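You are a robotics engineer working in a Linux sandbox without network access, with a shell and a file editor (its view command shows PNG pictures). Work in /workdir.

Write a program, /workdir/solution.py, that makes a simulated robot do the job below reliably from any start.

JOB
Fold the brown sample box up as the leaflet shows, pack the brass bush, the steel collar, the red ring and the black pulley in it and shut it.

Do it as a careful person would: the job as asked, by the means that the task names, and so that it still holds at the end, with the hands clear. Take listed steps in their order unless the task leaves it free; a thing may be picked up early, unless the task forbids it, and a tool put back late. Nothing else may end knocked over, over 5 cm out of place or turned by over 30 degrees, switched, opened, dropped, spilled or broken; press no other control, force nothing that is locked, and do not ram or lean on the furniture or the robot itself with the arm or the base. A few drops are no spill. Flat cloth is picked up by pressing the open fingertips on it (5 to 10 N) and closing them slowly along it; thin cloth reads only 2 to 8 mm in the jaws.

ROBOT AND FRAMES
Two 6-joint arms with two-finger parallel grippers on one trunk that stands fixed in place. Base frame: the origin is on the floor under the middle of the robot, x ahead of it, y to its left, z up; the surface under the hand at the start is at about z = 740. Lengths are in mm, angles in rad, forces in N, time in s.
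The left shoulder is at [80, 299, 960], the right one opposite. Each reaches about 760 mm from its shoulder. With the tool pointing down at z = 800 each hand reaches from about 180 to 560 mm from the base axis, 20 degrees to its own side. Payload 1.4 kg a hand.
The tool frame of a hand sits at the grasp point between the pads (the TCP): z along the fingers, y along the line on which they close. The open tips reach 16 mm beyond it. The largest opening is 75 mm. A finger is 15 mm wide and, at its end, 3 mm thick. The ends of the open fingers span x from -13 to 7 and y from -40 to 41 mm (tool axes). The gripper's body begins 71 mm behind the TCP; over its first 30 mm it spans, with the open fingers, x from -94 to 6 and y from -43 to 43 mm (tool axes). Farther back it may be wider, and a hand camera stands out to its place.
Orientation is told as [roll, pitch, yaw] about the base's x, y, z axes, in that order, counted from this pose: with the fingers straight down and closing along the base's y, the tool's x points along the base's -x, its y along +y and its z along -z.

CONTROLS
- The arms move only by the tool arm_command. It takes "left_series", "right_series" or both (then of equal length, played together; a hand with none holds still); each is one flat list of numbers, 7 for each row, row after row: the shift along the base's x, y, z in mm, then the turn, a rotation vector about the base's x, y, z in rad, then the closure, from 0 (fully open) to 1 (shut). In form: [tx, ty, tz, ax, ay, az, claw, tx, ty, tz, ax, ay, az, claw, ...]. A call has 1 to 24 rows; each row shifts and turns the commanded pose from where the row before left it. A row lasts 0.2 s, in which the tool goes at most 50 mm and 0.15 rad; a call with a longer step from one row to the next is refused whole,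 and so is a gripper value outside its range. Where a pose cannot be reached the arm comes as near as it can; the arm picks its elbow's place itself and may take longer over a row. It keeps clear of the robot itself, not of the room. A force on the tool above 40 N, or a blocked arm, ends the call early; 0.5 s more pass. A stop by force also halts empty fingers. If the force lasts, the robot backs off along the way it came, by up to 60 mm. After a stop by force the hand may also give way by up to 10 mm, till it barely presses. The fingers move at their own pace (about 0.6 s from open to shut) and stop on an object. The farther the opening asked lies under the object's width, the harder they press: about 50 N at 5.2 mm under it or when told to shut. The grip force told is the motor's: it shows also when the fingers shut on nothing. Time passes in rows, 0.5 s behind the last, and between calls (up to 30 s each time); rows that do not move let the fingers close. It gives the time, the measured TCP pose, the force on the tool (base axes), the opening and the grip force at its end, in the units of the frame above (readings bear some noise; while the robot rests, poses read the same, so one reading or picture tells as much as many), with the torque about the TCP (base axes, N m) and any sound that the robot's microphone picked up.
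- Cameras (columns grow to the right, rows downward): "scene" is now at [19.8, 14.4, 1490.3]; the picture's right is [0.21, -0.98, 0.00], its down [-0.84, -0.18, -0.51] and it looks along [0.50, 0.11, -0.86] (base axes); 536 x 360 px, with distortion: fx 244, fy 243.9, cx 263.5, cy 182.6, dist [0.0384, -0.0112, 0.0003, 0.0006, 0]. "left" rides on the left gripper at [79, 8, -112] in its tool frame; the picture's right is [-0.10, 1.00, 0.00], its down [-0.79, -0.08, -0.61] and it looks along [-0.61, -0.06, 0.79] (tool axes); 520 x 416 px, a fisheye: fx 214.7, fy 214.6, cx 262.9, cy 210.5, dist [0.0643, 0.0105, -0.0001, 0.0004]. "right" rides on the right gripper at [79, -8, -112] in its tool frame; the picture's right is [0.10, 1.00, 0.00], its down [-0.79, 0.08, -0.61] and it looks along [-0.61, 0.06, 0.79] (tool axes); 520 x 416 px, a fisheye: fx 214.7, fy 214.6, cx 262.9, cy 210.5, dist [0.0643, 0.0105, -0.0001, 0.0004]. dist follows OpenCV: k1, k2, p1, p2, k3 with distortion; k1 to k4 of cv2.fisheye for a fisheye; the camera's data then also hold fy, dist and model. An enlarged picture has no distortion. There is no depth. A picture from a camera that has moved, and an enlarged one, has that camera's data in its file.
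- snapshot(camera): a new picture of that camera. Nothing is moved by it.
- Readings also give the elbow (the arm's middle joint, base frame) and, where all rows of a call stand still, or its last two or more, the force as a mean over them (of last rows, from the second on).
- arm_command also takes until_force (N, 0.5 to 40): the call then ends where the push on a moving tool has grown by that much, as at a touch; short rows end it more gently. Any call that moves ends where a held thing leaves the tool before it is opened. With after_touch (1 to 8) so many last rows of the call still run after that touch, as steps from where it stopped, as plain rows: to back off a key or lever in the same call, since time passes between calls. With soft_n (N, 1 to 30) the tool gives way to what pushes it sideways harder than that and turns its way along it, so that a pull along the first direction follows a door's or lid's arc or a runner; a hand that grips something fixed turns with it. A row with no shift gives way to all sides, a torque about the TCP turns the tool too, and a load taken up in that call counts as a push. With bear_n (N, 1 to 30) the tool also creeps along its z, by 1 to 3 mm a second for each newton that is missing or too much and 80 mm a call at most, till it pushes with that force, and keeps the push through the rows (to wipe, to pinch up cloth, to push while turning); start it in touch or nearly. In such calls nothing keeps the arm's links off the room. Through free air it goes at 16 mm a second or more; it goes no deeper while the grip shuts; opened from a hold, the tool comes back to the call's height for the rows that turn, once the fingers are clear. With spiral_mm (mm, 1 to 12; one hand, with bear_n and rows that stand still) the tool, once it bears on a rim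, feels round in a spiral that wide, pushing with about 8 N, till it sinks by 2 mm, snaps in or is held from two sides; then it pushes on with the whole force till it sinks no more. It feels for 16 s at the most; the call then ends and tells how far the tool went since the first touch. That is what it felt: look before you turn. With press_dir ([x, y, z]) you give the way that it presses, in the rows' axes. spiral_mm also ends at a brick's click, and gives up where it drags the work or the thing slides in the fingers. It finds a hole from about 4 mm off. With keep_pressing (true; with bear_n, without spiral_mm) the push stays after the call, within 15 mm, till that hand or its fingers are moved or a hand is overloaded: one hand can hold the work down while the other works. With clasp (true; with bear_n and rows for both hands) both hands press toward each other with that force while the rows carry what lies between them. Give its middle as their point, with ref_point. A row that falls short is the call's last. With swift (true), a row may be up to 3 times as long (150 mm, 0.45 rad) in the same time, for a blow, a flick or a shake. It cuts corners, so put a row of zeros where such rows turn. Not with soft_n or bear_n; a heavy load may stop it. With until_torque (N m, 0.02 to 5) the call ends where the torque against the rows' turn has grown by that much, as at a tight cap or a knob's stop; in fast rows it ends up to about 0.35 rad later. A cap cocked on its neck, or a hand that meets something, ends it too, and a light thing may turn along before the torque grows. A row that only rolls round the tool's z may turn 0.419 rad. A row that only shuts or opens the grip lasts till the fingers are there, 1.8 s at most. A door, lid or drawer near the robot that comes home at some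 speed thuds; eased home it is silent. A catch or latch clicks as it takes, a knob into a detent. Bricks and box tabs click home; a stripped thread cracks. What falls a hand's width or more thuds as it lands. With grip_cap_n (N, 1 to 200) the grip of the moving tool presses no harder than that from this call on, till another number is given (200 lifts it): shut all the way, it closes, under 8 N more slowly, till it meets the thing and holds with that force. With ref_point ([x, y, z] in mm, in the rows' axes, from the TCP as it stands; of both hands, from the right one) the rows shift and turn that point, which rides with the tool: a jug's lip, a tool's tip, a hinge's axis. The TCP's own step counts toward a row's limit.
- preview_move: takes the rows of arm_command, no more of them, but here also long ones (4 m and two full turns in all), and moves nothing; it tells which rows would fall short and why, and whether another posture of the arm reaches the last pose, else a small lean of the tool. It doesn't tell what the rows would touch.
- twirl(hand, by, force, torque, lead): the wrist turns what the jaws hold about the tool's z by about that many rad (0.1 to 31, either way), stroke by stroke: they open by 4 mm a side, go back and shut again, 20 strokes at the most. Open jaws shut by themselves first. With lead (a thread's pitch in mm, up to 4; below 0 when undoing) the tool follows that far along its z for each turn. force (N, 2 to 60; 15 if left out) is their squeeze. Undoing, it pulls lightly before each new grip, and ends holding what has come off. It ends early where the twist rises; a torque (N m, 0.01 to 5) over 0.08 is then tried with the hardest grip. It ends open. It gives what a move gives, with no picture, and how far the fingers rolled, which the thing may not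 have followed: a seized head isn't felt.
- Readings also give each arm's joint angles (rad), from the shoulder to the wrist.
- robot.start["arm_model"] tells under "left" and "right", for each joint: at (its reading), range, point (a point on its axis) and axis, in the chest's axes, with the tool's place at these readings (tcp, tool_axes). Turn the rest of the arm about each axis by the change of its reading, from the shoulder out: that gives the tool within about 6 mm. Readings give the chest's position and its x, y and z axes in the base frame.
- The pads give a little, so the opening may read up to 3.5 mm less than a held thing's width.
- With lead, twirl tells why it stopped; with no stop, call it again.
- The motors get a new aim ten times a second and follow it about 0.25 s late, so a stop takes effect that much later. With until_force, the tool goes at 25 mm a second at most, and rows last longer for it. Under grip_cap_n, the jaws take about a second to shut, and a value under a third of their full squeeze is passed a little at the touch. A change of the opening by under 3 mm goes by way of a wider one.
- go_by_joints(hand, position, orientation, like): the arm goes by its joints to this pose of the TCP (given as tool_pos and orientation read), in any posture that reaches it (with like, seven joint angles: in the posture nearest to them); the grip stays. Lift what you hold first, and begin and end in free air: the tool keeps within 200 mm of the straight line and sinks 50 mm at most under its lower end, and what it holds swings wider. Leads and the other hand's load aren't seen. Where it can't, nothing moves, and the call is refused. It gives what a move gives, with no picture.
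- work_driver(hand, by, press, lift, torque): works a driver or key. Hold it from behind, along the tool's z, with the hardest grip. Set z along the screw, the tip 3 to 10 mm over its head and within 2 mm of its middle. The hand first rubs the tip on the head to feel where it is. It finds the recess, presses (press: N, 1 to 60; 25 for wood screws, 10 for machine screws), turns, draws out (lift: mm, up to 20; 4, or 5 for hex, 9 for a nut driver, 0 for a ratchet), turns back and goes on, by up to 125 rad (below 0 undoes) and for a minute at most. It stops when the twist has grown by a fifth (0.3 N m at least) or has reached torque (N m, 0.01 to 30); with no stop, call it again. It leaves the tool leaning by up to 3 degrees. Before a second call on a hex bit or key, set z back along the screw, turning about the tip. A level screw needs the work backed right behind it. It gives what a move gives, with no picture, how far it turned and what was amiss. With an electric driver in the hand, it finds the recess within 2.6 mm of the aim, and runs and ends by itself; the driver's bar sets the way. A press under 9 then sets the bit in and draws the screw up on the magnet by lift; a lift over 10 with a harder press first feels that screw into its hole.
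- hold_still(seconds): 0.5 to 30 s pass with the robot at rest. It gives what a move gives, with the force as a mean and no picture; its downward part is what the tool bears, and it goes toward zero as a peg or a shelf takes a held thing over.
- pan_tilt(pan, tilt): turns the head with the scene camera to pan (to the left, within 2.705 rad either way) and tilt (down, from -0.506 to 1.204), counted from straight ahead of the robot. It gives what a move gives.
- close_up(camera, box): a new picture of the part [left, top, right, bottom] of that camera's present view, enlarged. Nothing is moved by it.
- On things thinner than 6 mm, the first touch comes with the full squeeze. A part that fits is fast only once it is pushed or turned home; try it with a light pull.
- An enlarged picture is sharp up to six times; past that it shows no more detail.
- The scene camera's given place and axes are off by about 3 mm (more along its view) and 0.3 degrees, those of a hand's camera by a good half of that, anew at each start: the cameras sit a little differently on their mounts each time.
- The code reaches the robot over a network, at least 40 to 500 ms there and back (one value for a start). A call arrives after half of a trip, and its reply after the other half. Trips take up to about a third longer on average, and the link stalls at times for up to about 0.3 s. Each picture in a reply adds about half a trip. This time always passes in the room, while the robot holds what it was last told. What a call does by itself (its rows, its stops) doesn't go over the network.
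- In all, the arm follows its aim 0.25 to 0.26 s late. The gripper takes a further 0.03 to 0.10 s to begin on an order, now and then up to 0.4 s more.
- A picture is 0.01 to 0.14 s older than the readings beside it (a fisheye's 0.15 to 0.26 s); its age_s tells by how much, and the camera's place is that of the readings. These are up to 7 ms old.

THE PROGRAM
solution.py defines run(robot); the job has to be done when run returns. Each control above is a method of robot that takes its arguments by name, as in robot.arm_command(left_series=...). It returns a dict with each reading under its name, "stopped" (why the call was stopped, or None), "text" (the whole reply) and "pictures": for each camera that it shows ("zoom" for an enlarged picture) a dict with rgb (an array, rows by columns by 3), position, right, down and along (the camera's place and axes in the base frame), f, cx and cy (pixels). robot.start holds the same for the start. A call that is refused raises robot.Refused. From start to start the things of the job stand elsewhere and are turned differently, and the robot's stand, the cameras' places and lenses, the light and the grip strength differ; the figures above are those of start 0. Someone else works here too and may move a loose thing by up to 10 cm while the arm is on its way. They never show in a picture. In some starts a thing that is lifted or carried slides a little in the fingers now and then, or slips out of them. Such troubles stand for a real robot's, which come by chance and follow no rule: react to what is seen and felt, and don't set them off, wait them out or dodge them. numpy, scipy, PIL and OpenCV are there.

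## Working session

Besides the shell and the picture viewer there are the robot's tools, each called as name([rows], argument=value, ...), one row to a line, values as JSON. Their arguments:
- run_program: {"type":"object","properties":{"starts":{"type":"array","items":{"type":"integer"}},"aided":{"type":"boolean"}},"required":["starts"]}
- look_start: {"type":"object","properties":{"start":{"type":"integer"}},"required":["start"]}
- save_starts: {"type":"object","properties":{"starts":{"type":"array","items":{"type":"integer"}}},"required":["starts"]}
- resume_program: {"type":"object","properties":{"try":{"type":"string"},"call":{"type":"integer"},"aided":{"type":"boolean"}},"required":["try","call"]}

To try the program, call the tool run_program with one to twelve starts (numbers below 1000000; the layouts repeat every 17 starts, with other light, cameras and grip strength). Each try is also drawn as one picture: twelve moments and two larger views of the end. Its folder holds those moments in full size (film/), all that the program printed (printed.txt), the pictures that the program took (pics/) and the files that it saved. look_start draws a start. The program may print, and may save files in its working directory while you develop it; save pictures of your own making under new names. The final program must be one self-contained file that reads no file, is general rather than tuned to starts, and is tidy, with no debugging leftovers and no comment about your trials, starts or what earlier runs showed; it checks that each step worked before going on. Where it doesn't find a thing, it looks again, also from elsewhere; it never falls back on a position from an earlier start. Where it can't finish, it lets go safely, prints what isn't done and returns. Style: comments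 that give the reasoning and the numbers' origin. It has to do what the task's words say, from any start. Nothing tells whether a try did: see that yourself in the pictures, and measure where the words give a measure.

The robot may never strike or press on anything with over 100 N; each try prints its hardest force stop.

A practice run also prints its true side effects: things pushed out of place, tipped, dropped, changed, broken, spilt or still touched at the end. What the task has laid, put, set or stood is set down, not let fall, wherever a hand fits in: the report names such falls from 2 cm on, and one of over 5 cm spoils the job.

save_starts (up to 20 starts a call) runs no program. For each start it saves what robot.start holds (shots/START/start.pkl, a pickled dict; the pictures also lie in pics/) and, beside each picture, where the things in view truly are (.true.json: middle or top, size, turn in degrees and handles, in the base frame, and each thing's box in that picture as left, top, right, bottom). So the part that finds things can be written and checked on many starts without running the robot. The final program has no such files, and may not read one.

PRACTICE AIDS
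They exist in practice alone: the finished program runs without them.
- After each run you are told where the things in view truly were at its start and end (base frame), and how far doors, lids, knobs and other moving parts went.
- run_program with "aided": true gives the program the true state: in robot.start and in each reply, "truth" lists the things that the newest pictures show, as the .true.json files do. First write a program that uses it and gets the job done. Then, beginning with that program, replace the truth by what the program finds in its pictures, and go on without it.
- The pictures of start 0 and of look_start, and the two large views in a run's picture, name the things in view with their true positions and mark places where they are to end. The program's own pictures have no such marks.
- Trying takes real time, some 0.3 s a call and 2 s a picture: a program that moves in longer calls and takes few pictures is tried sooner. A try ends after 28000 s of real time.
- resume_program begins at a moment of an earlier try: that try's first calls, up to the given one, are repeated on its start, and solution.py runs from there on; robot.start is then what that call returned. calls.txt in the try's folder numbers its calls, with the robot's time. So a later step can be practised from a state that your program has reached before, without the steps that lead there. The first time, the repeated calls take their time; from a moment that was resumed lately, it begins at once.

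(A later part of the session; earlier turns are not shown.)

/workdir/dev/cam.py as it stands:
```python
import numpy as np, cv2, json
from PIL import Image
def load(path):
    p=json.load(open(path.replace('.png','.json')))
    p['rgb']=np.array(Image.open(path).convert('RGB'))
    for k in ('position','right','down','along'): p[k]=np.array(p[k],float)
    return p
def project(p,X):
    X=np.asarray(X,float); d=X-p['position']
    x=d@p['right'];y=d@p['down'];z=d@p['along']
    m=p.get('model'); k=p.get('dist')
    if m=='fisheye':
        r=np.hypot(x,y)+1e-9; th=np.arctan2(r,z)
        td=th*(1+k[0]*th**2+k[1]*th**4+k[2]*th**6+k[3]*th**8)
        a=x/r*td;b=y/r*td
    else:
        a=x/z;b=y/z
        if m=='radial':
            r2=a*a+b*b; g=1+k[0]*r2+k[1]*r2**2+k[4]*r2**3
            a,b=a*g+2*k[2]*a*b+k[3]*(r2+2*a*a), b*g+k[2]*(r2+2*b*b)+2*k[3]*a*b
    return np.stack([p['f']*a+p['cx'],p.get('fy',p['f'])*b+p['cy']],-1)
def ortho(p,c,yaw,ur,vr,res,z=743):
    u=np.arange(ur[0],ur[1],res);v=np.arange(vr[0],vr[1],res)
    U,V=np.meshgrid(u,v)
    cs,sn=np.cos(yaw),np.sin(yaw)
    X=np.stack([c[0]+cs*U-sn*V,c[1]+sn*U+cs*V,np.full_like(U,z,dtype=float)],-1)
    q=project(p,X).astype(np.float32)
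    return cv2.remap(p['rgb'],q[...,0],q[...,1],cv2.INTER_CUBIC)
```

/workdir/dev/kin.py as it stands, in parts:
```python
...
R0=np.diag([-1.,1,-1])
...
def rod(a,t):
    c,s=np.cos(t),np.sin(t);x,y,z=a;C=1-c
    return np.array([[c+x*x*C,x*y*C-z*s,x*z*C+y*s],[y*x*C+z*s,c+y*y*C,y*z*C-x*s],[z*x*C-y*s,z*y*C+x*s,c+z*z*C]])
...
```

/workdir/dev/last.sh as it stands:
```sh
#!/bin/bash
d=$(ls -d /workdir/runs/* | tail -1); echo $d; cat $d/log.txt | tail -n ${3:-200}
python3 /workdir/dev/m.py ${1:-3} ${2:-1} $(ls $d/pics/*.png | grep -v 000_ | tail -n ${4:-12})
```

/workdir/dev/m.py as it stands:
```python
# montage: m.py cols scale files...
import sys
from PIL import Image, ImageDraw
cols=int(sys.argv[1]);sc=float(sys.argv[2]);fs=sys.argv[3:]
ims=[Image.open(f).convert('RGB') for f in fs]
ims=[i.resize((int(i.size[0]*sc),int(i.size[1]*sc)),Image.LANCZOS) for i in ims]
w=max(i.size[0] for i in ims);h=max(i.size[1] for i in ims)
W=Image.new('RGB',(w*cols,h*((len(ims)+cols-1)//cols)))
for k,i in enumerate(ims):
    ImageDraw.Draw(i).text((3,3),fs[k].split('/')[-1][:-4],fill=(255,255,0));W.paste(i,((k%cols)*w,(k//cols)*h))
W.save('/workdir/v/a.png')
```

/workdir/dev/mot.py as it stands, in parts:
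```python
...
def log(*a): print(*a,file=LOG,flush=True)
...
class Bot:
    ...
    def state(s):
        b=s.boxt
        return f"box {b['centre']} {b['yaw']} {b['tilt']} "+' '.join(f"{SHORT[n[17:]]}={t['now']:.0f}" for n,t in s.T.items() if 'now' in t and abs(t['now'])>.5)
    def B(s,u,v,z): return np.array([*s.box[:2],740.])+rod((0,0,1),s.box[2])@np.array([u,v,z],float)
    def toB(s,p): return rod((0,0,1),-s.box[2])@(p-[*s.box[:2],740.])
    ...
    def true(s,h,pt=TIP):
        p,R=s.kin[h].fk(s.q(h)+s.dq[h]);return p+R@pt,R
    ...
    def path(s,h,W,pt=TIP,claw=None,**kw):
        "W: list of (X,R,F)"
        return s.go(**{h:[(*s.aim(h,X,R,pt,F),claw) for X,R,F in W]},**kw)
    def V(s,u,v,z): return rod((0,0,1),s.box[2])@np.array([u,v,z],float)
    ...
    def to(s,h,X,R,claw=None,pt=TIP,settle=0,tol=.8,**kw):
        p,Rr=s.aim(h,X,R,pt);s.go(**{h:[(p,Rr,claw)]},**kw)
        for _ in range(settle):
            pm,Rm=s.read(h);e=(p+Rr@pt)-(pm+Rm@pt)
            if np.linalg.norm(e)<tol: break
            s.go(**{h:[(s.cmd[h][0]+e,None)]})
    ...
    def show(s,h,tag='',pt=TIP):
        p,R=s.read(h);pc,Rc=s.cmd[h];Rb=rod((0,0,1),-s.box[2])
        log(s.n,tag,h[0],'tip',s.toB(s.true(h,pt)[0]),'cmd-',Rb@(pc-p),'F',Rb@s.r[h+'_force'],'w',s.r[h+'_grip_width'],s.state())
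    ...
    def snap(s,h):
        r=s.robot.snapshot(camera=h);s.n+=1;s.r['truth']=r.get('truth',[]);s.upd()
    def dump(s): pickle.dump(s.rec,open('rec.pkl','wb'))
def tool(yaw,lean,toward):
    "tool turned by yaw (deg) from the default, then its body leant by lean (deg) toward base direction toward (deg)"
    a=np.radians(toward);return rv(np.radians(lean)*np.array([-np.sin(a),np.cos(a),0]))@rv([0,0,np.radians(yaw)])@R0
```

```bash
cd /workdir; cat >> dev/mot.py <<'E'
def handzoom(b,h,pt,w=45):
    "close-up round tool point pt"
    sg=1 if h=='left' else -1
    p=dict(position=np.array([79,8*sg,-112.]),right=np.array([-.1*sg,.995,0]),down=np.array([-.786,-.079*sg,-.613]),along=np.array([-.61,-.061*sg,.79]),f=214.7,cx=262.9,cy=210.5,dist=[0.0643,0.0105,0,0],model='fisheye')
    c=project(p,pt);r=b.robot.close_up(camera=h,box=[float(c[0]-w),float(c[1]-w*.8),float(c[0]+w),float(c[1]+w*.8)]);b.n+=1
E
cat > solution.py <<'E'
import numpy as np, os, sys, pickle
sys.path.insert(0,'/workdir/dev')
from mot import *
def run(robot):
    b=Bot(robot);B=b.B;V=b.V;y0=np.degrees(b.box[2])-180
    b.to('left',[300,380,900],R0,0)
    Rh=tool(y0+20,30,y0-110)
    b.to('right',B(0,40,60),Rh,1);b.to('right',B(0,40,12),Rh,settle=2);b.show('right')
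    b.path('right',[(B(0,40,5),Rh,[0,0,-2]),(B(0,40,3),Rh,[0,0,-12])],step=4);b.show('right')
    for lean,N in ((8,3),(20,3)):
        Rf=tool(y0-90,lean,y0+180)
        sg=np.sign(Rf[:,1]@V(1,0,0));pt=np.array([0,37.5*sg,16])
        b.to('left',B(147,-10,60),Rf,0,pt);b.to('left',B(147,-10,12),Rf,0,pt,settle=2);b.show('left','',pt)
        b.path('left',[(B(147,-10,3),Rf,[0,0,-3])],pt,step=3);b.show('left','',pt)
        z0=b.toB(b.true('left',pt)[0])[2]
        for F in ((-1,0,-4),(-3,0,-4),(-N-2,0,-4),(-N,0,-2)):
            b.path('left',[(B(140,-10,z0),Rf,V(*F))],pt,step=3);b.show('left',str(F),pt)
        handzoom(b,'left',pt)
        for a in np.radians([0,5,10,15,20,30,40,50,60]):
            c,s=np.cos(a),np.sin(a)
            b.path('left',[(B(91.5+48.5*c,-10,z0+48.5*s),Rf,V(-N*c-s*.5,0,-N*s+c*.5))],pt,step=3);b.show('left',f'{np.degrees(a):.0f}',pt)
            if abs(a-.17)<.02 or abs(a-.7)<.02:handzoom(b,'left',pt)
        b.to('left',B(150,-10,60),Rf,0,pt);b.show('left')
    b.dump()
E
sed -i "s/return f\"box {b\['centre'\]} {b\['yaw'\]} {b\['tilt'\]} \"/return f\"box {b['centre'][0]:.0f},{b['centre'][1]:.0f},{b['centre'][2]-740:.0f} {b['yaw']:.0f} {b['tilt']} \"/" dev/mot.py
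```

```text
(no output)
```

run_program(starts=[0], aided=true)

```text
start 0: the program ran to its end; ended at 64 s after 50 calls; force stops 0; side effects: sample box is still touched; picture: runs/008_start0/film.png
truly, at the start (base frame, mm): brown sample box middle [463.0, 143.0, 741.0], turned 170.0 degrees; brass bush middle [308.0, 502.0, 750.0], turned 49.0 degrees; brown sample box inside top [463.0, 141.0, 743.0], turned 170.0 degrees; steel collar middle [524.0, -161.0, 748.0], turned 71.0 degrees; red ring middle [423.0, -233.0, 749.0], turned 56.0 degrees; black pulley middle [324.0, 431.0, 749.0], turned 2.0 degrees; brown sample box right lid wing middle [325.0, -35.0, 741.0], turned to 0.0 degrees (shut 90.0, open 0.0); brown sample box right front ear middle [367.0, 264.0, 741.0], turned to -0.0 degrees (shut 90.0, open 0.0); brown sample box right back ear middle [332.0, 64.0, 741.0], turned to 0.0 degrees (shut 90.0, open 0.0); brown sample box right side middle [349.0, 163.0, 741.0], turned to 0.0 degrees (shut 90.0, open 0.0); brown sample box lid middle [429.0, -50.0, 741.0], turned to 0.0 degrees (shut 90.0, open 0.0); brown sample box lid flap middle [413.0, -140.0, 741.0], turned to 0.0 degrees (shut 90.0, open 0.0); brown sample box wall top middle [485.0, 269.0, 741.0], turned to -0.0 degrees (shut 90.0, open 0.0); brown sample box front wall middle [480.0, 242.0, 741.0], turned to -0.0 degrees (shut 90.0, open 0.0); brown sample box inner wall middle [490.0, 296.0, 741.0], turned to 0.0 degrees (shut 90.0, open 0.0); brown sample box back wall middle [446.0, 44.0, 741.0], turned to -0.0 degrees (shut 90.0, open 0.0)
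truly, at the end (base frame, mm): brown sample box middle [463.0, 143.0, 741.0], turned 170.0 degrees; brass bush middle [308.0, 502.0, 750.0], turned 49.0 degrees; brown sample box inside top [463.0, 141.0, 743.0], turned 170.0 degrees; steel collar middle [524.0, -161.0, 748.0], turned 71.0 degrees; red ring middle [423.0, -233.0, 749.0], turned 56.0 degrees; black pulley middle [324.0, 431.0, 749.0], turned 2.0 degrees; brown sample box back wall middle [446.0, 44.0, 741.0], turned to 0.1 degrees (shut 90.0, open 0.0); brown sample box right side middle [349.0, 163.0, 742.0], turned to 1.2 degrees (shut 90.0, open 0.0); brown sample box right front ear middle [367.0, 264.0, 742.0], turned to -0.0 degrees (shut 90.0, open 0.0); brown sample box right back ear middle [332.0, 64.0, 742.0], turned to 0.0 degrees (shut 90.0, open 0.0); brown sample box left side middle [577.0, 123.0, 742.0], turned to 0.0 degrees (shut 90.0, open 0.0); brown sample box left back ear middle [560.0, 24.0, 742.0], turned to 0.1 degrees (shut 90.0, open 0.0); brown sample box front wall middle [481.0, 242.0, 742.0], turned to -0.0 degrees (shut 90.0, open 0.0); brown sample box lid middle [429.0, -50.0, 742.0], turned to -0.0 degrees (shut 90.0, open 0.0); brown sample box wall top middle [486.0, 269.0, 742.0], turned to -0.0 degrees (shut 90.0, open 0.0); brown sample box right lid wing middle [325.0, -35.0, 741.0], turned to 0.0 degrees (shut 90.0, open 0.0)
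truly, parts that move: brown sample box right lid wing turns from 90 (shut) to 0 (open) degrees: 0 at the start, 0 to 0 on the way, 0 at the end; brown sample box right front ear turns from 90 (shut) to 0 (open) degrees: -0 at the start, -0 to -0 on the way, -0 at the end; brown sample box right back ear turns from 90 (shut) to 0 (open) degrees: 0 at the start, 0 to 0 on the way, 0 at the end; brown sample box right side turns from 90 (shut) to 0 (open) degrees: 0 at the start, 0 to 3.5 on the way, 1.2 at the end; brown sample box lid turns from 90 (shut) to 0 (open) degrees: 0 at the start, 0 to 0 on the way, -0 at the end; brown sample box lid flap turns from 90 (shut) to 0 (open) degrees: 0 at the start, 0 to 0 on the way, 0 at the end; brown sample box wall top turns from 90 (shut) to 0 (open) degrees: -0 at the start, -0 to -0 on the way, -0 at the end; brown sample box front wall turns from 90 (shut) to 0 (open) degrees: -0 at the start, -0 to -0 on the way, -0 at the end
```

```bash
cd /workdir; dev/last.sh 3 0.8
```

```text
/workdir/runs/008_start0
5  r tip [-1.3 37.7 13. ] cmd- [-0.6  0.9 -1.3] F [0.7 1.2 0.3] w 0.0 box 463,143,1 170 0 
7  r tip [ 1.8 43.8  1.6] cmd- [ 28.7  47.3 -62.2] F [ 0.9  1.9 11.8] w 0.0 box 463,143,1 170 0 
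11  l tip [146.9 -10.1  11.6] cmd- [ 0.7  1.  -1.3] F [ 0.2 -0.8 -0.8] w 75.0 box 463,143,1 170 0 
12  l tip [149.4  -9.8   2.7] cmd- [ 1.1  0.3 -3.9] F [ 0.9 -0.9  4.8] w 75.0 box 463,143,1 170 0 
13 (-1, 0, -4) l tip [148.6 -11.    2.2] cmd- [-11.8   3.8  -1.4] F [ 3.9 -1.2  5.6] w 75.0 box 463,143,1 170 0 
14 (-3, 0, -4) l tip [147.7 -12.    3. ] cmd- [-27.4   8.4   4.5] F [ 4.3 -0.6  5.5] w 75.0 box 463,143,1 170 0 
15 (-5, 0, -4) l tip [138.7 -11.1   2.9] cmd- [-35.5  10.9  10.5] F [ 3.7 -0.7  4.9] w 75.0 box 463,143,1 170 0 
16 (-3, 0, -2) l tip [139.3 -10.2   3.3] cmd- [-22.    6.1   5.7] F [ 2.6 -0.4  2.6] w 75.0 box 463,143,1 170 0 
18 0 l tip [139.2 -10.5   3.9] cmd- [-24.8   6.    9.2] F [2.8 0.1 0.4] w 75.0 box 463,143,1 170 0 
19 5 l tip [139.  -10.3   4.4] cmd- [-24.7   5.9  12.2] F [ 2.  -1.  -2.4] w 75.0 box 463,143,1 170 0 
20 10 l tip [138.9 -10.4   7.3] cmd- [-24.8   6.   13.1] F [ 3.3 -1.5 -1.3] w 75.0 box 463,143,1 170 0 s+=4
22 15 l tip [121.   -4.4  16.4] cmd- [-8.6 -0.2  5. ] F [-0.6 -0.4  0.2] w 75.0 box 463,143,1 170 0 s+=1
23 20 l tip [116.4  -3.9  19.9] cmd- [-5.1 -0.7  4.1] F [-0.6 -0.3  0. ] w 75.0 box 463,143,1 170 0 s+=1
24 30 l tip [114.3  -5.   26.6] cmd- [-4.6  0.3  3.6] F [ 1.2  0.7 -0.1] w 75.0 box 463,143,1 170 0 s+=1
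25 40 l tip [111.5  -5.3  33. ] cmd- [-4.   0.   2.7] F [-1.4 -0.  -1.8] w 75.0 box 463,143,1 170 0 s+=1
27 50 l tip [108.4  -6.   38.5] cmd- [-3.5  0.1  1.7] F [ 2.5 -0.4 -0.1] w 75.0 box 463,143,1 170 0 s+=1
28 60 l tip [103.9  -6.   43.1] cmd- [-2.2 -0.5  0.2] F [ 0.3  0.8 -0.7] w 75.0 box 463,143,1 170 0 s+=1
29  l tip [113.2 -10.6  63. ] cmd- [-0.4  0.6  2.1] F [-1.6  0.   0.2] w 75.0 box 463,143,1 170 0 s+=1
32  l tip [147.6  -9.8  11.7] cmd- [ 0.2  0.8 -1.2] F [ 0.3 -0.7  0.1] w 75.0 box 463,143,1 170 0 s+=1
33  l tip [151.1 -11.1   4.5] cmd- [ 3.   0.5 -6.4] F [1.3 0.8 5.9] w 74.8 box 463,143,1 170 0 s+=1
34 (-1, 0, -4) l tip [150.5 -12.3   4.2] cmd- [-8.1  3.5 -2.2] F [4.8 0.2 8.9] w 75.0 box 463,143,1 170 0 s+=1
35 (-3, 0, -4) l tip [139.2  -8.1   5. ] cmd- [-13.1   3.9   3.4] F [ 2.3 -1.3  2.7] w 75.0 box 463,143,1 170 0 s+=1
36 (-5, 0, -4) l tip [137.9  -9.    5.6] cmd- [-26.5   8.7  11.8] F [4.5 1.1 6. ] w 75.0 box 463,143,1 170 0 s+=1
37 (-3, 0, -2) l tip [138.5  -8.8   5.4] cmd- [-16.9   4.8   7. ] F [1.9 0.7 3.6] w 75.0 box 463,143,1 170 0 s+=1
39 0 l tip [138.3  -9.2   5.5] cmd- [-22.2   5.6  12.3] F [3.7 0.4 2.6] w 75.0 box 463,143,1 170 0 s+=1
40 5 l tip [138.3  -9.1   6.4] cmd- [-21.9   5.4  15. ] F [ 1.8  0.2 -1.6] w 75.0 box 463,143,1 170 0 s+=1
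41 10 l tip [125.   -4.2  14.5] cmd- [-10.    0.8   8.7] F [ 0.1  0.3 -1.4] w 75.0 box 463,143,1 170 0 s+=1
43 15 l tip [117.3  -3.   21.8] cmd- [-3.4 -0.5  3.9] F [-0.  -0.3 -0.9] w 75.0 box 463,143,1 170 0 s+=1
44 20 l tip [116.6  -3.2  25.2] cmd- [-3.1 -0.5  3.6] F [-0.3  0.  -1.8] w 75.0 box 463,143,1 170 0 s+=1
45 30 l tip [115.3  -4.2  31.7] cmd- [-2.6 -0.2  3.4] F [ 0.2  0.5 -0.1] w 75.0 box 463,143,1 170 0 s+=1
46 40 l tip [114.6  -5.6  37. ] cmd- [-3.6  0.4  3.3] F [ 0.6  0.1 -0.8] w 75.0 box 463,143,1 170 0 s+=1
48 50 l tip [111.4  -6.5  41.6] cmd- [-2.6  0.8  2.6] F [ 1.1 -0.9 -0.4] w 75.0 box 463,143,1 170 0 s+=1
49 60 l tip [107.7  -7.6  46.8] cmd- [-1.7  0.8  0.2] F [ 2.1 -0.5  0.3] w 75.0 box 463,143,1 170 0 s+=1
50  l tip [114.  -10.5  72.3] cmd- [0.8 0.6 0.4] F [-0.3 -0.2 -1.5] w 75.0 box 463,143,1 170 0 s+=1
```

View /workdir/v/a.png

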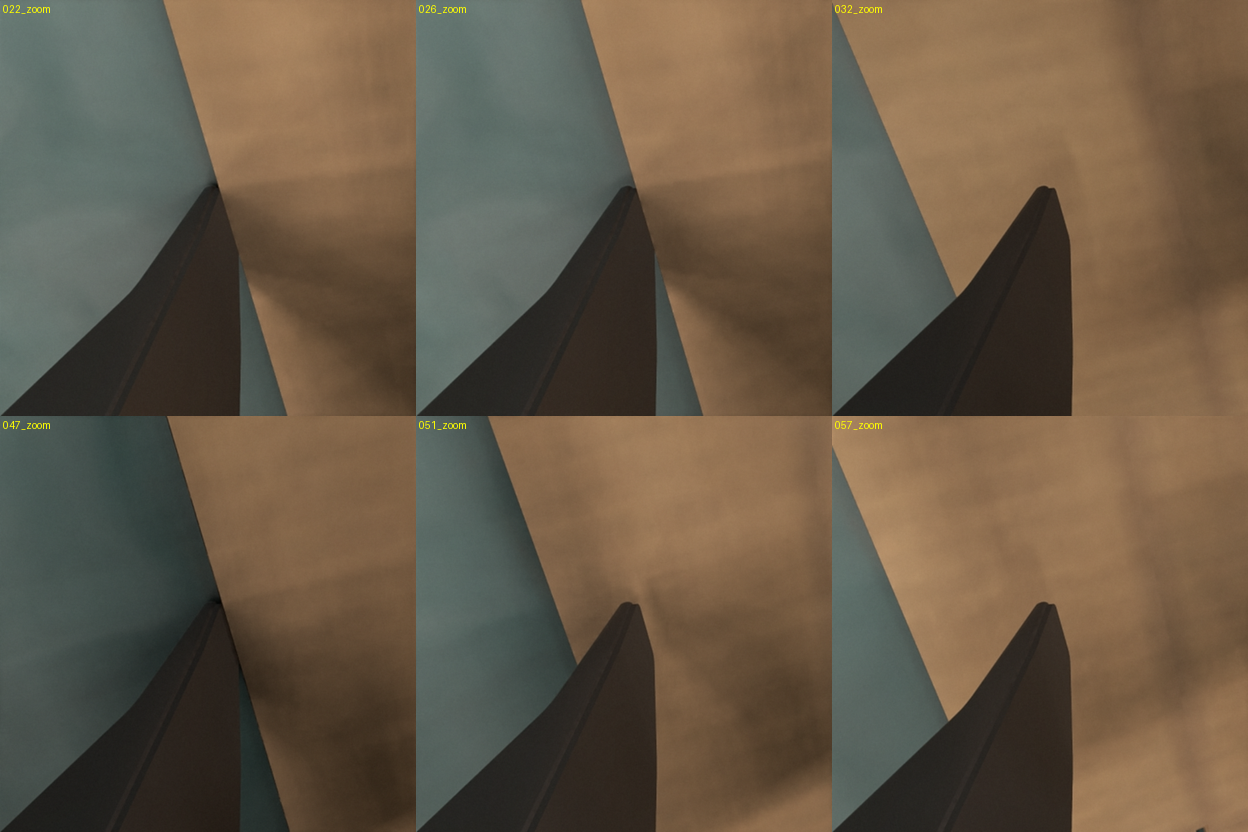

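```bash
cd /workdir; cat > solution.py <<'E'
import numpy as np, os, sys, pickle
sys.path.insert(0,'/workdir/dev')
from mot import *
def run(robot):
    b=Bot(robot);B=b.B;V=b.V;y0=np.degrees(b.box[2])-180
    b.to('left',[300,380,900],R0,0)
    Rh=tool(y0+20,30,y0-110)
    b.to('right',B(0,50,60),Rh,1);b.to('right',B(0,50,12),Rh,settle=2);b.show('right')
    b.path('right',[(B(0,50,5),Rh,[0,0,-2]),(B(0,50,3),Rh,V(2,0,-16))],step=4);b.show('right')
    v=-25
    for lean,N in ((5,7),):
        Rf=tool(y0-90,lean,y0+180)
        sg=np.sign(Rf[:,1]@V(1,0,0));pt=np.array([0,37.5*sg,16])
        b.to('left',B(145,v,60),Rf,0,pt);b.to('left',B(145,v,12),Rf,0,pt,settle=2);b.show('left','',pt)
        b.path('left',[(B(145,v,3),Rf,[0,0,-3])],pt,step=3);b.show('left','',pt)
        z0=b.toB(b.true('left',pt)[0])[2]
        for F in ((-5,0,-3),(-N,0,-2)):
            b.path('left',[(B(139,v,z0),Rf,V(*F))],pt,step=6);b.show('left',str(F),pt)
        def arc(a,N,T):
            c,s=np.cos(np.radians(a)),np.sin(np.radians(a));return (B(91.5+47.5*c,v,z0+47.5*s),Rf,V(-N*c-s*T,0,-N*s+c*T))
        b.path('left',[arc(0,N,1.5)]+[arc(a,N,1.5) for a in (5,10,15,20,25)],pt,step=8);b.show('left','25',pt)
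        b.path('left',[arc(a,N,1.5) for a in (30,35,40)],pt,step=8);b.show('left','40',pt)
        handzoom(b,'left',pt,80)
        b.path('left',[arc(40,0,0)],pt,step=8);b.show('left','40',pt)
        b.to('left',B(150,v,30),Rf,0,pt);b.show('left')
        robot.hold_still(seconds=5);b.snap('left');b.show('left')
    b.dump()
E
```

```text
(no output)
```

run_program(starts=[0], aided=true)

```text
start 0: the program ran to its end; ended at 39 s after 21 calls; force stops 0; side effects: sample box is still touched; picture: runs/009_start0/film.png
truly, at the start (base frame, mm): brown sample box middle [463.0, 143.0, 741.0], turned 170.0 degrees; brass bush middle [308.0, 502.0, 750.0], turned 49.0 degrees; brown sample box inside top [463.0, 141.0, 743.0], turned 170.0 degrees; steel collar middle [524.0, -161.0, 748.0], turned 71.0 degrees; red ring middle [423.0, -233.0, 749.0], turned 56.0 degrees; black pulley middle [324.0, 431.0, 749.0], turned 2.0 degrees; brown sample box right lid wing middle [325.0, -35.0, 741.0], turned to 0.0 degrees (shut 90.0, open 0.0); brown sample box right front ear middle [367.0, 264.0, 741.0], turned to -0.0 degrees (shut 90.0, open 0.0); brown sample box right back ear middle [332.0, 64.0, 741.0], turned to 0.0 degrees (shut 90.0, open 0.0); brown sample box right side middle [349.0, 163.0, 741.0], turned to 0.0 degrees (shut 90.0, open 0.0); brown sample box lid middle [429.0, -50.0, 741.0], turned to 0.0 degrees (shut 90.0, open 0.0); brown sample box lid flap middle [413.0, -140.0, 741.0], turned to 0.0 degrees (shut 90.0, open 0.0); brown sample box wall top middle [485.0, 269.0, 741.0], turned to -0.0 degrees (shut 90.0, open 0.0); brown sample box front wall middle [480.0, 242.0, 741.0], turned to -0.0 degrees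 (shut 90.0, open 0.0); brown sample box inner wall middle [490.0, 296.0, 741.0], turned to 0.0 degrees (shut 90.0, open 0.0); brown sample box back wall middle [446.0, 44.0, 741.0], turned to -0.0 degrees (shut 90.0, open 0.0)
truly, at the end (base frame, mm): brown sample box middle [465.0, 142.0, 741.0], turned 169.0 degrees; brass bush middle [308.0, 502.0, 750.0], turned 49.0 degrees; brown sample box inside top [465.0, 140.0, 743.0], turned 169.0 degrees; steel collar middle [524.0, -161.0, 748.0], turned 71.0 degrees; black pulley middle [324.0, 431.0, 749.0], turned 2.0 degrees; brown sample box back wall middle [447.0, 43.0, 741.0], turned to 0.1 degrees (shut 90.0, open 0.0); brown sample box right side middle [352.0, 163.0, 742.0], turned to 0.2 degrees (shut 90.0, open 0.0); brown sample box right front ear middle [371.0, 264.0, 742.0], turned to -0.0 degrees (shut 90.0, open 0.0); brown sample box right back ear middle [333.0, 65.0, 742.0], turned to 0.1 degrees (shut 90.0, open 0.0); brown sample box left back ear middle [560.0, 22.0, 742.0], turned to 0.1 degrees (shut 90.0, open 0.0); brown sample box left side middle [579.0, 121.0, 742.0], turned to 0.1 degrees (shut 90.0, open 0.0); brown sample box front wall middle [484.0, 241.0, 742.0], turned to 0.1 degrees (shut 90.0, open 0.0); brown sample box lid middle [429.0, -51.0, 742.0], turned to -0.1 degrees (shut 90.0, open 0.0); brown sample box wall top middle [489.0, 268.0, 742.0], turned to 0.0 degrees (shut 90.0, open 0.0); brown sample box inner wall middle [494.0, 295.0, 742.0], turned to 0.0 degrees (shut 90.0, open 0.0); brown sample box right lid wing middle [325.0, -34.0, 741.0], turned to 0.0 degrees (shut 90.0, open 0.0)
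truly, parts that move: brown sample box right lid wing turns from 90 (shut) to 0 (open) degrees: 0 at the start, 0 to 0 on the way, 0 at the end; brown sample box right front ear turns from 90 (shut) to 0 (open) degrees: -0 at the start, -0 to -0 on the way, -0 at the end; brown sample box right back ear turns from 90 (shut) to 0 (open) degrees: 0 at the start, 0 to 0.1 on the way, 0.1 at the end; brown sample box right side turns from 90 (shut) to 0 (open) degrees: 0 at the start, 0 to 0.2 on the way, 0.2 at the end; brown sample box lid turns from 90 (shut) to 0 (open) degrees: 0 at the start, -0.1 to 0 on the way, -0.1 at the end; brown sample box lid flap turns from 90 (shut) to 0 (open) degrees: 0 at the start, 0 to 0 on the way, 0 at the end; brown sample box wall top turns from 90 (shut) to 0 (open) degrees: -0 at the start, -0 to -0 on the way, 0 at the end; brown sample box front wall turns from 90 (shut) to 0 (open) degrees: -0 at the start, -0 to 0.1 on the way, 0.1 at the end
```

```bash
cd /workdir; dev/last.sh 3 0.8
```

```text
/workdir/runs/009_start0
5  r tip [-1.7 47.9 12.9] cmd- [-1.6  0.8 -1.5] F [-1.9 -1.7 -2.1] w 0.0 box 463,143,1 170 0 
7  r tip [ 5.8 52.2  0.3] cmd- [ 51.6  68.1 -78.2] F [-0.8 -0.  16. ] w 0.0 box 463,143,1 170 0 
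11  l tip [144.7 -24.4  11.6] cmd- [ 1.3  1.5 -2.2] F [-0.1 -0.7 -0.3] w 75.0 box 463,143,1 170 0 
12  l tip [146.2 -24.6   2.6] cmd- [ 1.4  0.6 -3.7] F [0.3 0.6 3.4] w 75.0 box 463,143,1 170 0 
13 (-5, 0, -3) l tip [138.3 -25.7   2.9] cmd- [-39.3  10.1  11.4] F [ 7.4 -1.2  2.9] w 75.0 box 463,143,1 170 0 
14 (-7, 0, -2) l tip [137.6 -26.2   3.5] cmd- [-55.8  13.4  20.8] F [ 6.6 -0.9  0.5] w 75.0 box 463,143,1 170 0 
15 25 l tip [113.2 -20.5  21.5] cmd- [-34.1   6.8  18.6] F [ 4.  -0.1 -1. ] w 74.6 box 465,142,1 169 0 
16 40 l tip [ 81.8 -16.4  35.6] cmd- [-7.   0.7  4.9] F [-0.3 -0.1 -0.7] w 75.0 box 465,142,1 169 0 
18 40 l tip [128.7 -25.7  34.2] cmd- [-0.8  0.6 -1. ] F [ 1.9 -0.2  0. ] w 75.0 box 465,142,1 169 0 
19  l tip [114.6 -27.7  32.2] cmd- [-1.7  2.   1.2] F [-0.7  0.5  1.3] w 75.0 box 465,142,1 169 0 
20  l tip [114.6 -27.7  32.2] cmd- [-1.7  2.   1.2] F [-0.7  0.5  1.3] w 75.0 box 465,142,1 169 0 
```

```bash
cd /workdir; cat > solution.py <<'E'
import numpy as np, os, sys, pickle
sys.path.insert(0,'/workdir/dev')
from mot import *
def run(robot):
    b=Bot(robot);B=b.B;V=b.V;y0=np.degrees(b.box[2])-180
    b.to('left',[300,380,900],R0,0)
    Rh=tool(y0+20,30,y0-110)
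    b.to('right',B(0,50,60),Rh,1);b.to('right',B(0,50,12),Rh,settle=2)
    b.path('right',[(B(0,50,5),Rh,[0,0,-2]),(B(0,50,3),Rh,V(2,0,-16))],step=4)
    v=-25
    for k,(lean,N) in enumerate(((0,2),(0,4),(8,2),(8,4),(14,3),(-6,3),(8,6))):
        Rf=tool(y0-90,lean,y0+180)
        sg=np.sign(Rf[:,1]@V(1,0,0));pt=np.array([0,37.5*sg,16])
        b.to('left',B(144,v,30),Rf,0,pt)
        if k==0:b.snap('left')
        b.to('left',B(144,v,10),Rf,0,pt,settle=2)
        b.path('left',[(B(144,v,3),Rf,[0,0,-3])],pt,step=3)
        z0=b.toB(b.true('left',pt)[0])[2]
        b.path('left',[(B(139,v,z0),Rf,V(-4,0,-2.5))],pt,step=6)
        b.path('left',[(B(139,v,z0),Rf,V(-N,0,-2))],pt,step=6)
        log('lean',lean,'N',N,'z0',round(z0,1),b.toB(b.true('left',pt)[0]),b.state());out=[]
        for dz in range(2,40,2):
            a=np.arcsin(max(0,dz-6)/47.5);c,s=np.cos(a),np.sin(a);T=-2+min(dz,6)/2
            b.path('left',[(B(91.5+47.5*c,v,z0+47.5*s),Rf,V(-N*c-s*T,0,-N*s+c*T))],pt,step=6)
            p=b.toB(b.true('left',pt)[0]);F=rod((0,0,1),-b.box[2])@b.r['left_force'];an=b.T['brown sample box right side']['now']
            out.append(f"({p[0]:.1f},{p[2]-z0:.1f}|{F[0]:.1f},{F[2]:.1f}|{an:.1f})")
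            if np.hypot(p[0]-91.5,p[2]-z0)<42: break
        log(' '.join(out))
        b.to('left',B(130,v,50),Rf,0,pt)
        if b.T['brown sample box right side']['now']>10: break
        b.to('left',B(130,v,12),Rf,0,pt);b.path('left',[(B(130,v,5),Rf,[0,0,-4])],pt,step=3);b.to('left',B(130,v,20),Rf,0,pt)
    b.dump()
E
```

```text
(no output)
```

run_program(starts=[0], aided=true)

```text
start 0: the program ran to its end; ended at 140 s after 119 calls; force stops 0; side effects: sample box is still touched; picture: runs/010_start0/film.png
truly, at the start (base frame, mm): brown sample box middle [463.0, 143.0, 741.0], turned 170.0 degrees; brass bush middle [308.0, 502.0, 750.0], turned 49.0 degrees; brown sample box inside top [463.0, 141.0, 743.0], turned 170.0 degrees; steel collar middle [524.0, -161.0, 748.0], turned 71.0 degrees; red ring middle [423.0, -233.0, 749.0], turned 56.0 degrees; black pulley middle [324.0, 431.0, 749.0], turned 2.0 degrees; brown sample box right lid wing middle [325.0, -35.0, 741.0], turned to 0.0 degrees (shut 90.0, open 0.0); brown sample box right front ear middle [367.0, 264.0, 741.0], turned to -0.0 degrees (shut 90.0, open 0.0); brown sample box right back ear middle [332.0, 64.0, 741.0], turned to 0.0 degrees (shut 90.0, open 0.0); brown sample box right side middle [349.0, 163.0, 741.0], turned to 0.0 degrees (shut 90.0, open 0.0); brown sample box lid middle [429.0, -50.0, 741.0], turned to 0.0 degrees (shut 90.0, open 0.0); brown sample box lid flap middle [413.0, -140.0, 741.0], turned to 0.0 degrees (shut 90.0, open 0.0); brown sample box wall top middle [485.0, 269.0, 741.0], turned to -0.0 degrees (shut 90.0, open 0.0); brown sample box front wall middle [480.0, 242.0, 741.0], turned to -0.0 degrees (shut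 90.0, open 0.0); brown sample box inner wall middle [490.0, 296.0, 741.0], turned to 0.0 degrees (shut 90.0, open 0.0); brown sample box back wall middle [446.0, 44.0, 741.0], turned to -0.0 degrees (shut 90.0, open 0.0)
truly, at the end (base frame, mm): brown sample box middle [462.0, 144.0, 741.0], turned 170.0 degrees; brass bush middle [308.0, 502.0, 750.0], turned 49.0 degrees; brown sample box inside top [462.0, 142.0, 743.0], turned 170.0 degrees; steel collar middle [524.0, -161.0, 748.0], turned 71.0 degrees; black pulley middle [324.0, 431.0, 749.0], turned 2.0 degrees; brown sample box back wall middle [444.0, 44.0, 741.0], turned to 0.1 degrees (shut 90.0, open 0.0); brown sample box right side middle [349.0, 164.0, 741.0], turned to 0.0 degrees (shut 90.0, open 0.0); brown sample box right front ear middle [367.0, 265.0, 742.0], turned to -0.0 degrees (shut 90.0, open 0.0); brown sample box right back ear middle [331.0, 66.0, 742.0], turned to 0.2 degrees (shut 90.0, open 0.0); brown sample box front wall middle [481.0, 243.0, 742.0], turned to 0.1 degrees (shut 90.0, open 0.0); brown sample box left back ear middle [558.0, 24.0, 742.0], turned to 0.2 degrees (shut 90.0, open 0.0); brown sample box left side middle [576.0, 123.0, 742.0], turned to 0.1 degrees (shut 90.0, open 0.0); brown sample box lid middle [427.0, -49.0, 742.0], turned to -0.1 degrees (shut 90.0, open 0.0); brown sample box wall top middle [486.0, 270.0, 742.0], turned to -0.0 degrees (shut 90.0, open 0.0); brown sample box inner wall middle [491.0, 296.0, 742.0], turned to -0.0 degrees (shut 90.0, open 0.0); brown sample box right lid wing middle [323.0, -33.0, 742.0], turned to -0.0 degrees (shut 90.0, open 0.0)
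truly, parts that move: brown sample box right lid wing turns from 90 (shut) to 0 (open) degrees: 0 at the start, 0 to 0 on the way, -0 at the end; brown sample box right front ear turns from 90 (shut) to 0 (open) degrees: -0 at the start, -0 to -0 on the way, -0 at the end; brown sample box right back ear turns from 90 (shut) to 0 (open) degrees: 0 at the start, 0 to 0.2 on the way, 0.2 at the end; brown sample box right side turns from 90 (shut) to 0 (open) degrees: 0 at the start, 0 to 8.1 on the way, 0 at the end; brown sample box lid turns from 90 (shut) to 0 (open) degrees: 0 at the start, -0.1 to 0 on the way, -0.1 at the end; brown sample box lid flap turns from 90 (shut) to 0 (open) degrees: 0 at the start, 0 to 0 on the way, 0 at the end; brown sample box wall top turns from 90 (shut) to 0 (open) degrees: -0 at the start, -0 to -0 on the way, -0 at the end; brown sample box front wall turns from 90 (shut) to 0 (open) degrees: -0 at the start, -0 to 0.1 on the way, 0.1 at the end
```

```bash
cd /workdir; dev/last.sh 3 0.8
```

```text
/workdir/runs/010_start0
lean 0 N 2 z0 4.6 [127.6 -22.9   5.1] box 463,143,1 170 0 
(127.7,0.6|0.6,-0.3|0.0)
lean 0 N 4 z0 4.4 [126.  -21.3   4.9] box 463,143,1 170 0 
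(125.8,0.9|1.5,0.0|0.0)
lean 8 N 2 z0 2.8 [139.7 -24.8   3.4] box 463,143,1 170 0 
(139.6,0.7|2.9,0.9|0.0) (139.6,1.0|2.6,0.7|0.3) (139.3,1.9|2.2,0.0|1.0) (139.2,2.1|2.7,-1.4|1.0) (139.3,3.1|1.6,-1.9|2.0) (139.6,4.7|1.7,-0.6|1.7) (123.8,11.1|0.3,-1.7|1.4)
lean 8 N 4 z0 3.1 [138.4 -25.7   4.1] box 463,143,1 170 0 
(138.5,1.0|3.3,-0.3|0.5) (138.4,1.2|3.9,0.5|0.5) (138.3,1.4|3.2,-0.3|0.5) (138.3,1.6|4.0,-0.2|0.5) (138.4,2.3|3.2,-0.3|1.0) (138.2,4.3|1.3,-2.5|3.1) (137.6,6.7|3.4,0.0|1.0) (108.1,15.2|-0.4,-0.8|0.9)
lean 14 N 3 z0 3.6 [138.5 -24.9   4.5] box 463,143,1 170 0 
(138.4,1.1|2.9,0.9|0.1) (138.2,1.5|3.2,-1.0|0.3) (138.1,1.8|2.4,-0.1|0.3) (138.0,2.1|2.2,-1.4|0.4) (138.1,2.8|3.0,-0.8|1.4) (138.3,4.7|1.8,-0.7|1.8) (119.9,11.8|-0.5,-1.6|1.4)
lean -6 N 3 z0 10.2 [127.4 -26.1  10.8] box 463,143,1 170 0 
(127.3,0.9|2.9,-0.1|0.1)
lean 8 N 6 z0 2.8 [137.9 -26.4   4.2] box 462,144,1 170 0 
(137.9,1.5|6.5,0.4|0.0) (137.7,2.0|6.1,-0.6|0.3) (137.5,2.2|5.5,-0.2|0.6) (137.4,2.4|5.4,-0.4|0.7) (137.5,2.4|5.3,-0.3|0.9) (137.0,3.4|5.9,-1.2|1.6) (137.2,5.2|4.7,-2.7|3.5) (137.1,7.1|5.9,-1.6|6.1) (136.9,7.6|4.9,-2.1|6.4) (136.4,9.2|5.9,-2.2|8.1) (95.8,23.6|0.9,-0.1|0.5)
```

```bash
cd /workdir
cat > solution.py <<'E'
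import numpy as np, os, sys, pickle
sys.path.insert(0,'/workdir/dev')
from mot import *
def run(robot):
    b=Bot(robot);B=b.B;V=b.V;y0=np.degrees(b.box[2])-180
    b.to('left',[300,380,900],R0,1)
    Rh=tool(y0+20,30,y0-110)
    b.to('right',B(50,50,60),Rh,1);b.to('right',B(50,50,12),Rh,settle=2)
    b.path('right',[(B(50,50,5),Rh,[0,0,-2]),(B(50,50,3),Rh,V(0,-2,-16))],step=4)
    u=111;N=4;L=62;nm='brown sample box right front ear'
    Rf=tool(y0,12,y0+90)
    b.to('left',B(u,-142,30),Rf);b.snap('left')
    b.to('left',B(u,-142,10),Rf,settle=2)
    b.path('left',[(B(u,-142,3),Rf,[0,0,-3])],step=3)
    z0=b.toB(b.true('left')[0])[2];b.show('left')
    b.path('left',[(B(u,-135.5,z0),Rf,V(0,4,-2.5))],step=6);b.show('left')
    for a in (0,2,4,6,9,12,16,20,25,30,35,40,50,60,70):
        c,s=np.cos(np.radians(a)),np.sin(np.radians(a));T=.7
        b.path('left',[(B(u,-73.5-L*c,z0+L*s),Rf,V(0,N*c+s*T,-N*s+c*T))],step=6);b.show('left',a)
        p=b.toB(b.true('left')[0])
        if np.hypot(p[1]+73.5,p[2]-z0)<L-7: break
    b.path('left',[(B(u,-73.5-(L+8)*c,z0+(L+8)*s),Rf,None)],step=10)
    b.to('left',B(u,-160,50),Rf);b.show('left');robot.hold_still(seconds=10);b.snap('left');b.show('left')
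    b.dump()
E
```

```text
(no output)
```

run_program(starts=[0], aided=true)

```text
start 0: the program ran to its end; ended at 39 s after 24 calls; force stops 0; side effects: sample box is still touched; picture: runs/011_start0/film.png
truly, at the start (base frame, mm): brown sample box middle [463.0, 143.0, 741.0], turned 170.0 degrees; brass bush middle [308.0, 502.0, 750.0], turned 49.0 degrees; brown sample box inside top [463.0, 141.0, 743.0], turned 170.0 degrees; steel collar middle [524.0, -161.0, 748.0], turned 71.0 degrees; red ring middle [423.0, -233.0, 749.0], turned 56.0 degrees; black pulley middle [324.0, 431.0, 749.0], turned 2.0 degrees; brown sample box right lid wing middle [325.0, -35.0, 741.0], turned to 0.0 degrees (shut 90.0, open 0.0); brown sample box right front ear middle [367.0, 264.0, 741.0], turned to -0.0 degrees (shut 90.0, open 0.0); brown sample box right back ear middle [332.0, 64.0, 741.0], turned to 0.0 degrees (shut 90.0, open 0.0); brown sample box right side middle [349.0, 163.0, 741.0], turned to 0.0 degrees (shut 90.0, open 0.0); brown sample box lid middle [429.0, -50.0, 741.0], turned to 0.0 degrees (shut 90.0, open 0.0); brown sample box lid flap middle [413.0, -140.0, 741.0], turned to 0.0 degrees (shut 90.0, open 0.0); brown sample box wall top middle [485.0, 269.0, 741.0], turned to -0.0 degrees (shut 90.0, open 0.0); brown sample box front wall middle [480.0, 242.0, 741.0], turned to -0.0 degrees (shut 90.0, open 0.0); brown sample box inner wall middle [490.0, 296.0, 741.0], turned to 0.0 degrees (shut 90.0, open 0.0); brown sample box back wall middle [446.0, 44.0, 741.0], turned to -0.0 degrees (shut 90.0, open 0.0)
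truly, at the end (base frame, mm): brown sample box middle [463.0, 143.0, 741.0], turned 170.0 degrees; brass bush middle [308.0, 502.0, 750.0], turned 49.0 degrees; brown sample box inside top [463.0, 141.0, 743.0], turned 170.0 degrees; steel collar middle [524.0, -161.0, 748.0], turned 71.0 degrees; red ring middle [423.0, -233.0, 749.0], turned 56.0 degrees; black pulley middle [324.0, 431.0, 749.0], turned 2.0 degrees; brown sample box back wall middle [446.0, 44.0, 741.0], turned to 0.1 degrees (shut 90.0, open 0.0); brown sample box right back ear middle [332.0, 64.0, 742.0], turned to 0.1 degrees (shut 90.0, open 0.0); brown sample box right front ear middle [367.0, 264.0, 742.0], turned to -0.0 degrees (shut 90.0, open 0.0); brown sample box right side middle [349.0, 163.0, 742.0], turned to 0.1 degrees (shut 90.0, open 0.0); brown sample box inner wall middle [490.0, 296.0, 742.0], turned to -0.0 degrees (shut 90.0, open 0.0); brown sample box wall top middle [485.0, 269.0, 742.0], turned to -0.0 degrees (shut 90.0, open 0.0); brown sample box front wall middle [480.0, 242.0, 742.0], turned to -0.0 degrees (shut 90.0, open 0.0); brown sample box lid middle [429.0, -50.0, 742.0], turned to -0.1 degrees (shut 90.0, open 0.0); brown sample box right lid wing middle [325.0, -35.0, 741.0], turned to 0.0 degrees (shut 90.0, open 0.0); brown sample box left back ear middle [560.0, 25.0, 742.0], turned to 0.0 degrees (shut 90.0, open 0.0)
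truly, parts that move: brown sample box right lid wing turns from 90 (shut) to 0 (open) degrees: 0 at the start, 0 to 0 on the way, 0 at the end; brown sample box right front ear turns from 90 (shut) to 0 (open) degrees: -0 at the start, -0 to 8.6 on the way, -0 at the end; brown sample box right back ear turns from 90 (shut) to 0 (open) degrees: 0 at the start, 0 to 0.1 on the way, 0.1 at the end; brown sample box right side turns from 90 (shut) to 0 (open) degrees: 0 at the start, 0 to 0.1 on the way, 0.1 at the end; brown sample box lid turns from 90 (shut) to 0 (open) degrees: 0 at the start, -0.1 to 0 on the way, -0.1 at the end; brown sample box lid flap turns from 90 (shut) to 0 (open) degrees: 0 at the start, 0 to 0 on the way, 0 at the end; brown sample box wall top turns from 90 (shut) to 0 (open) degrees: -0 at the start, -0 to -0 on the way, -0 at the end; brown sample box front wall turns from 90 (shut) to 0 (open) degrees: -0 at the start, -0 to -0 on the way, -0 at the end
```

```bash
cd /workdir; dev/last.sh 3 0.8
```

```text
/workdir/runs/011_start0
12  l tip [ 110.4 -143.4    1.2] cmd- [ 1.2  0.  -3.2] F [0.6 0.8 2. ] w 0.0 box 463,143,1 170 0 
13  l tip [ 110.7 -138.     1.5] cmd- [ 5.9 20.3 -2.7] F [-1.2 -6.3  2. ] w 0.0 box 463,143,1 170 0 
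14 0 l tip [ 111.1 -138.1    2.1] cmd- [ 4.9 21.7  2. ] F [ 0.1 -6.  -0.1] w 0.0 box 463,143,1 170 0 
15 2 l tip [ 110.9 -138.     2.4] cmd- [ 5.2 21.7  3.6] F [ 0.5 -6.  -0.1] w 0.0 box 463,143,1 170 0 
16 4 l tip [ 110.9 -138.1    3.5] cmd- [ 5.2 21.9  4.3] F [ 0.3 -4.  -0.4] w 0.0 box 463,143,1 170 0 fe+=1
17 6 l tip [ 110.8 -138.     5.4] cmd- [ 5.3 21.9  4.4] F [-0.3 -4.5 -0.7] w 0.0 box 463,143,1 170 0 fe+=3
18 9 l tip [ 111.1 -137.6    8.8] cmd- [ 5.  21.9  3.8] F [ 0.4 -4.6 -0.1] w 0.0 box 463,143,1 170 0 fe+=6
19 12 l tip [ 111.  -137.3   11.9] cmd- [ 5.1 22.1  3.7] F [ 0.9 -3.4 -0.1] w 0.0 box 463,143,1 170 0 fe+=9
20 16 l tip [ 112.3 -124.2   18.2] cmd- [ 3.6 10.3  1.4] F [ 0.3 -0.2  0.4] w 0.0 box 463,143,1 170 0 
22  l tip [ 111.6 -159.4   49. ] cmd- [-0.4 -0.5  1.1] F [ 0.2 -1.3 -1.6] w 0.0 box 463,143,1 170 0 
23  l tip [ 111.6 -159.4   49. ] cmd- [-0.4 -0.5  1.1] F [ 0.2 -1.3 -1.6] w 0.0 box 463,143,1 170 0 
```

```bash
cd /workdir; cat > solution.py <<'E'
import numpy as np, os, sys, pickle
sys.path.insert(0,'/workdir/dev')
from mot import *
def run(robot):
    b=Bot(robot);B=b.B;V=b.V;y0=np.degrees(b.box[2])-180
    b.to('left',[300,380,900],R0,0)
    Rh=tool(y0+20,30,y0-110)
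    b.to('right',B(0,50,60),Rh,1);b.to('right',B(0,50,12),Rh,settle=2)
    b.path('right',[(B(0,50,5),Rh,[0,0,-2]),(B(0,50,3),Rh,V(2,0,-16))],step=4)
    v=-25
    for k,(lean,N,T,angs) in enumerate(((9,6,3,(10,20,30,40)),(9,4,2,(15,30,45)),(9,8,3,(15,30,45)),(20,6,3,(15,30,45)),(35,6,3,(15,30,45)))):
        Rf=tool(y0-90,lean,y0+180)
        sg=np.sign(Rf[:,1]@V(1,0,0));pt=np.array([0,37.5*sg,16])
        b.to('left',B(144,v,30),Rf,0,pt)
        if k==0:b.snap('left')
        b.to('left',B(144,v,10),Rf,0,pt,settle=2)
        b.path('left',[(B(144,v,3),Rf,[0,0,-3])],pt,step=3)
        z0=b.toB(b.true('left',pt)[0])[2]
        b.path('left',[(B(139,v,z0),Rf,V(-4,0,-3)),(B(138.5,v,z0),Rf,V(-N,0,-3))],pt,step=8)
        log('lean',lean,'N',N,'z0',round(z0,1));b.show('left','',pt)
        def arc(a,N,T):
            c,s=np.cos(np.radians(a)),np.sin(np.radians(a));return (B(91.5+47*c,v,z0+47*s),Rf,V(-N*c-s*T,0,-N*s+c*T))
        b.path('left',[arc(0,N,0)]+[arc(a,N,T) for a in angs]+[arc(angs[-1],0,0)],pt);b.show('left','',pt)
        b.to('left',B(150,v,50),Rf,0,pt);b.show('left','',pt)
        if b.T['brown sample box right side']['now']>10: break
        b.to('left',B(130,v,12),Rf,0,pt);b.path('left',[(B(130,v,5),Rf,[0,0,-4])],pt,step=3);b.to('left',B(130,v,20),Rf,0,pt)
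    b.dump()
E
```

```text
(no output)
```

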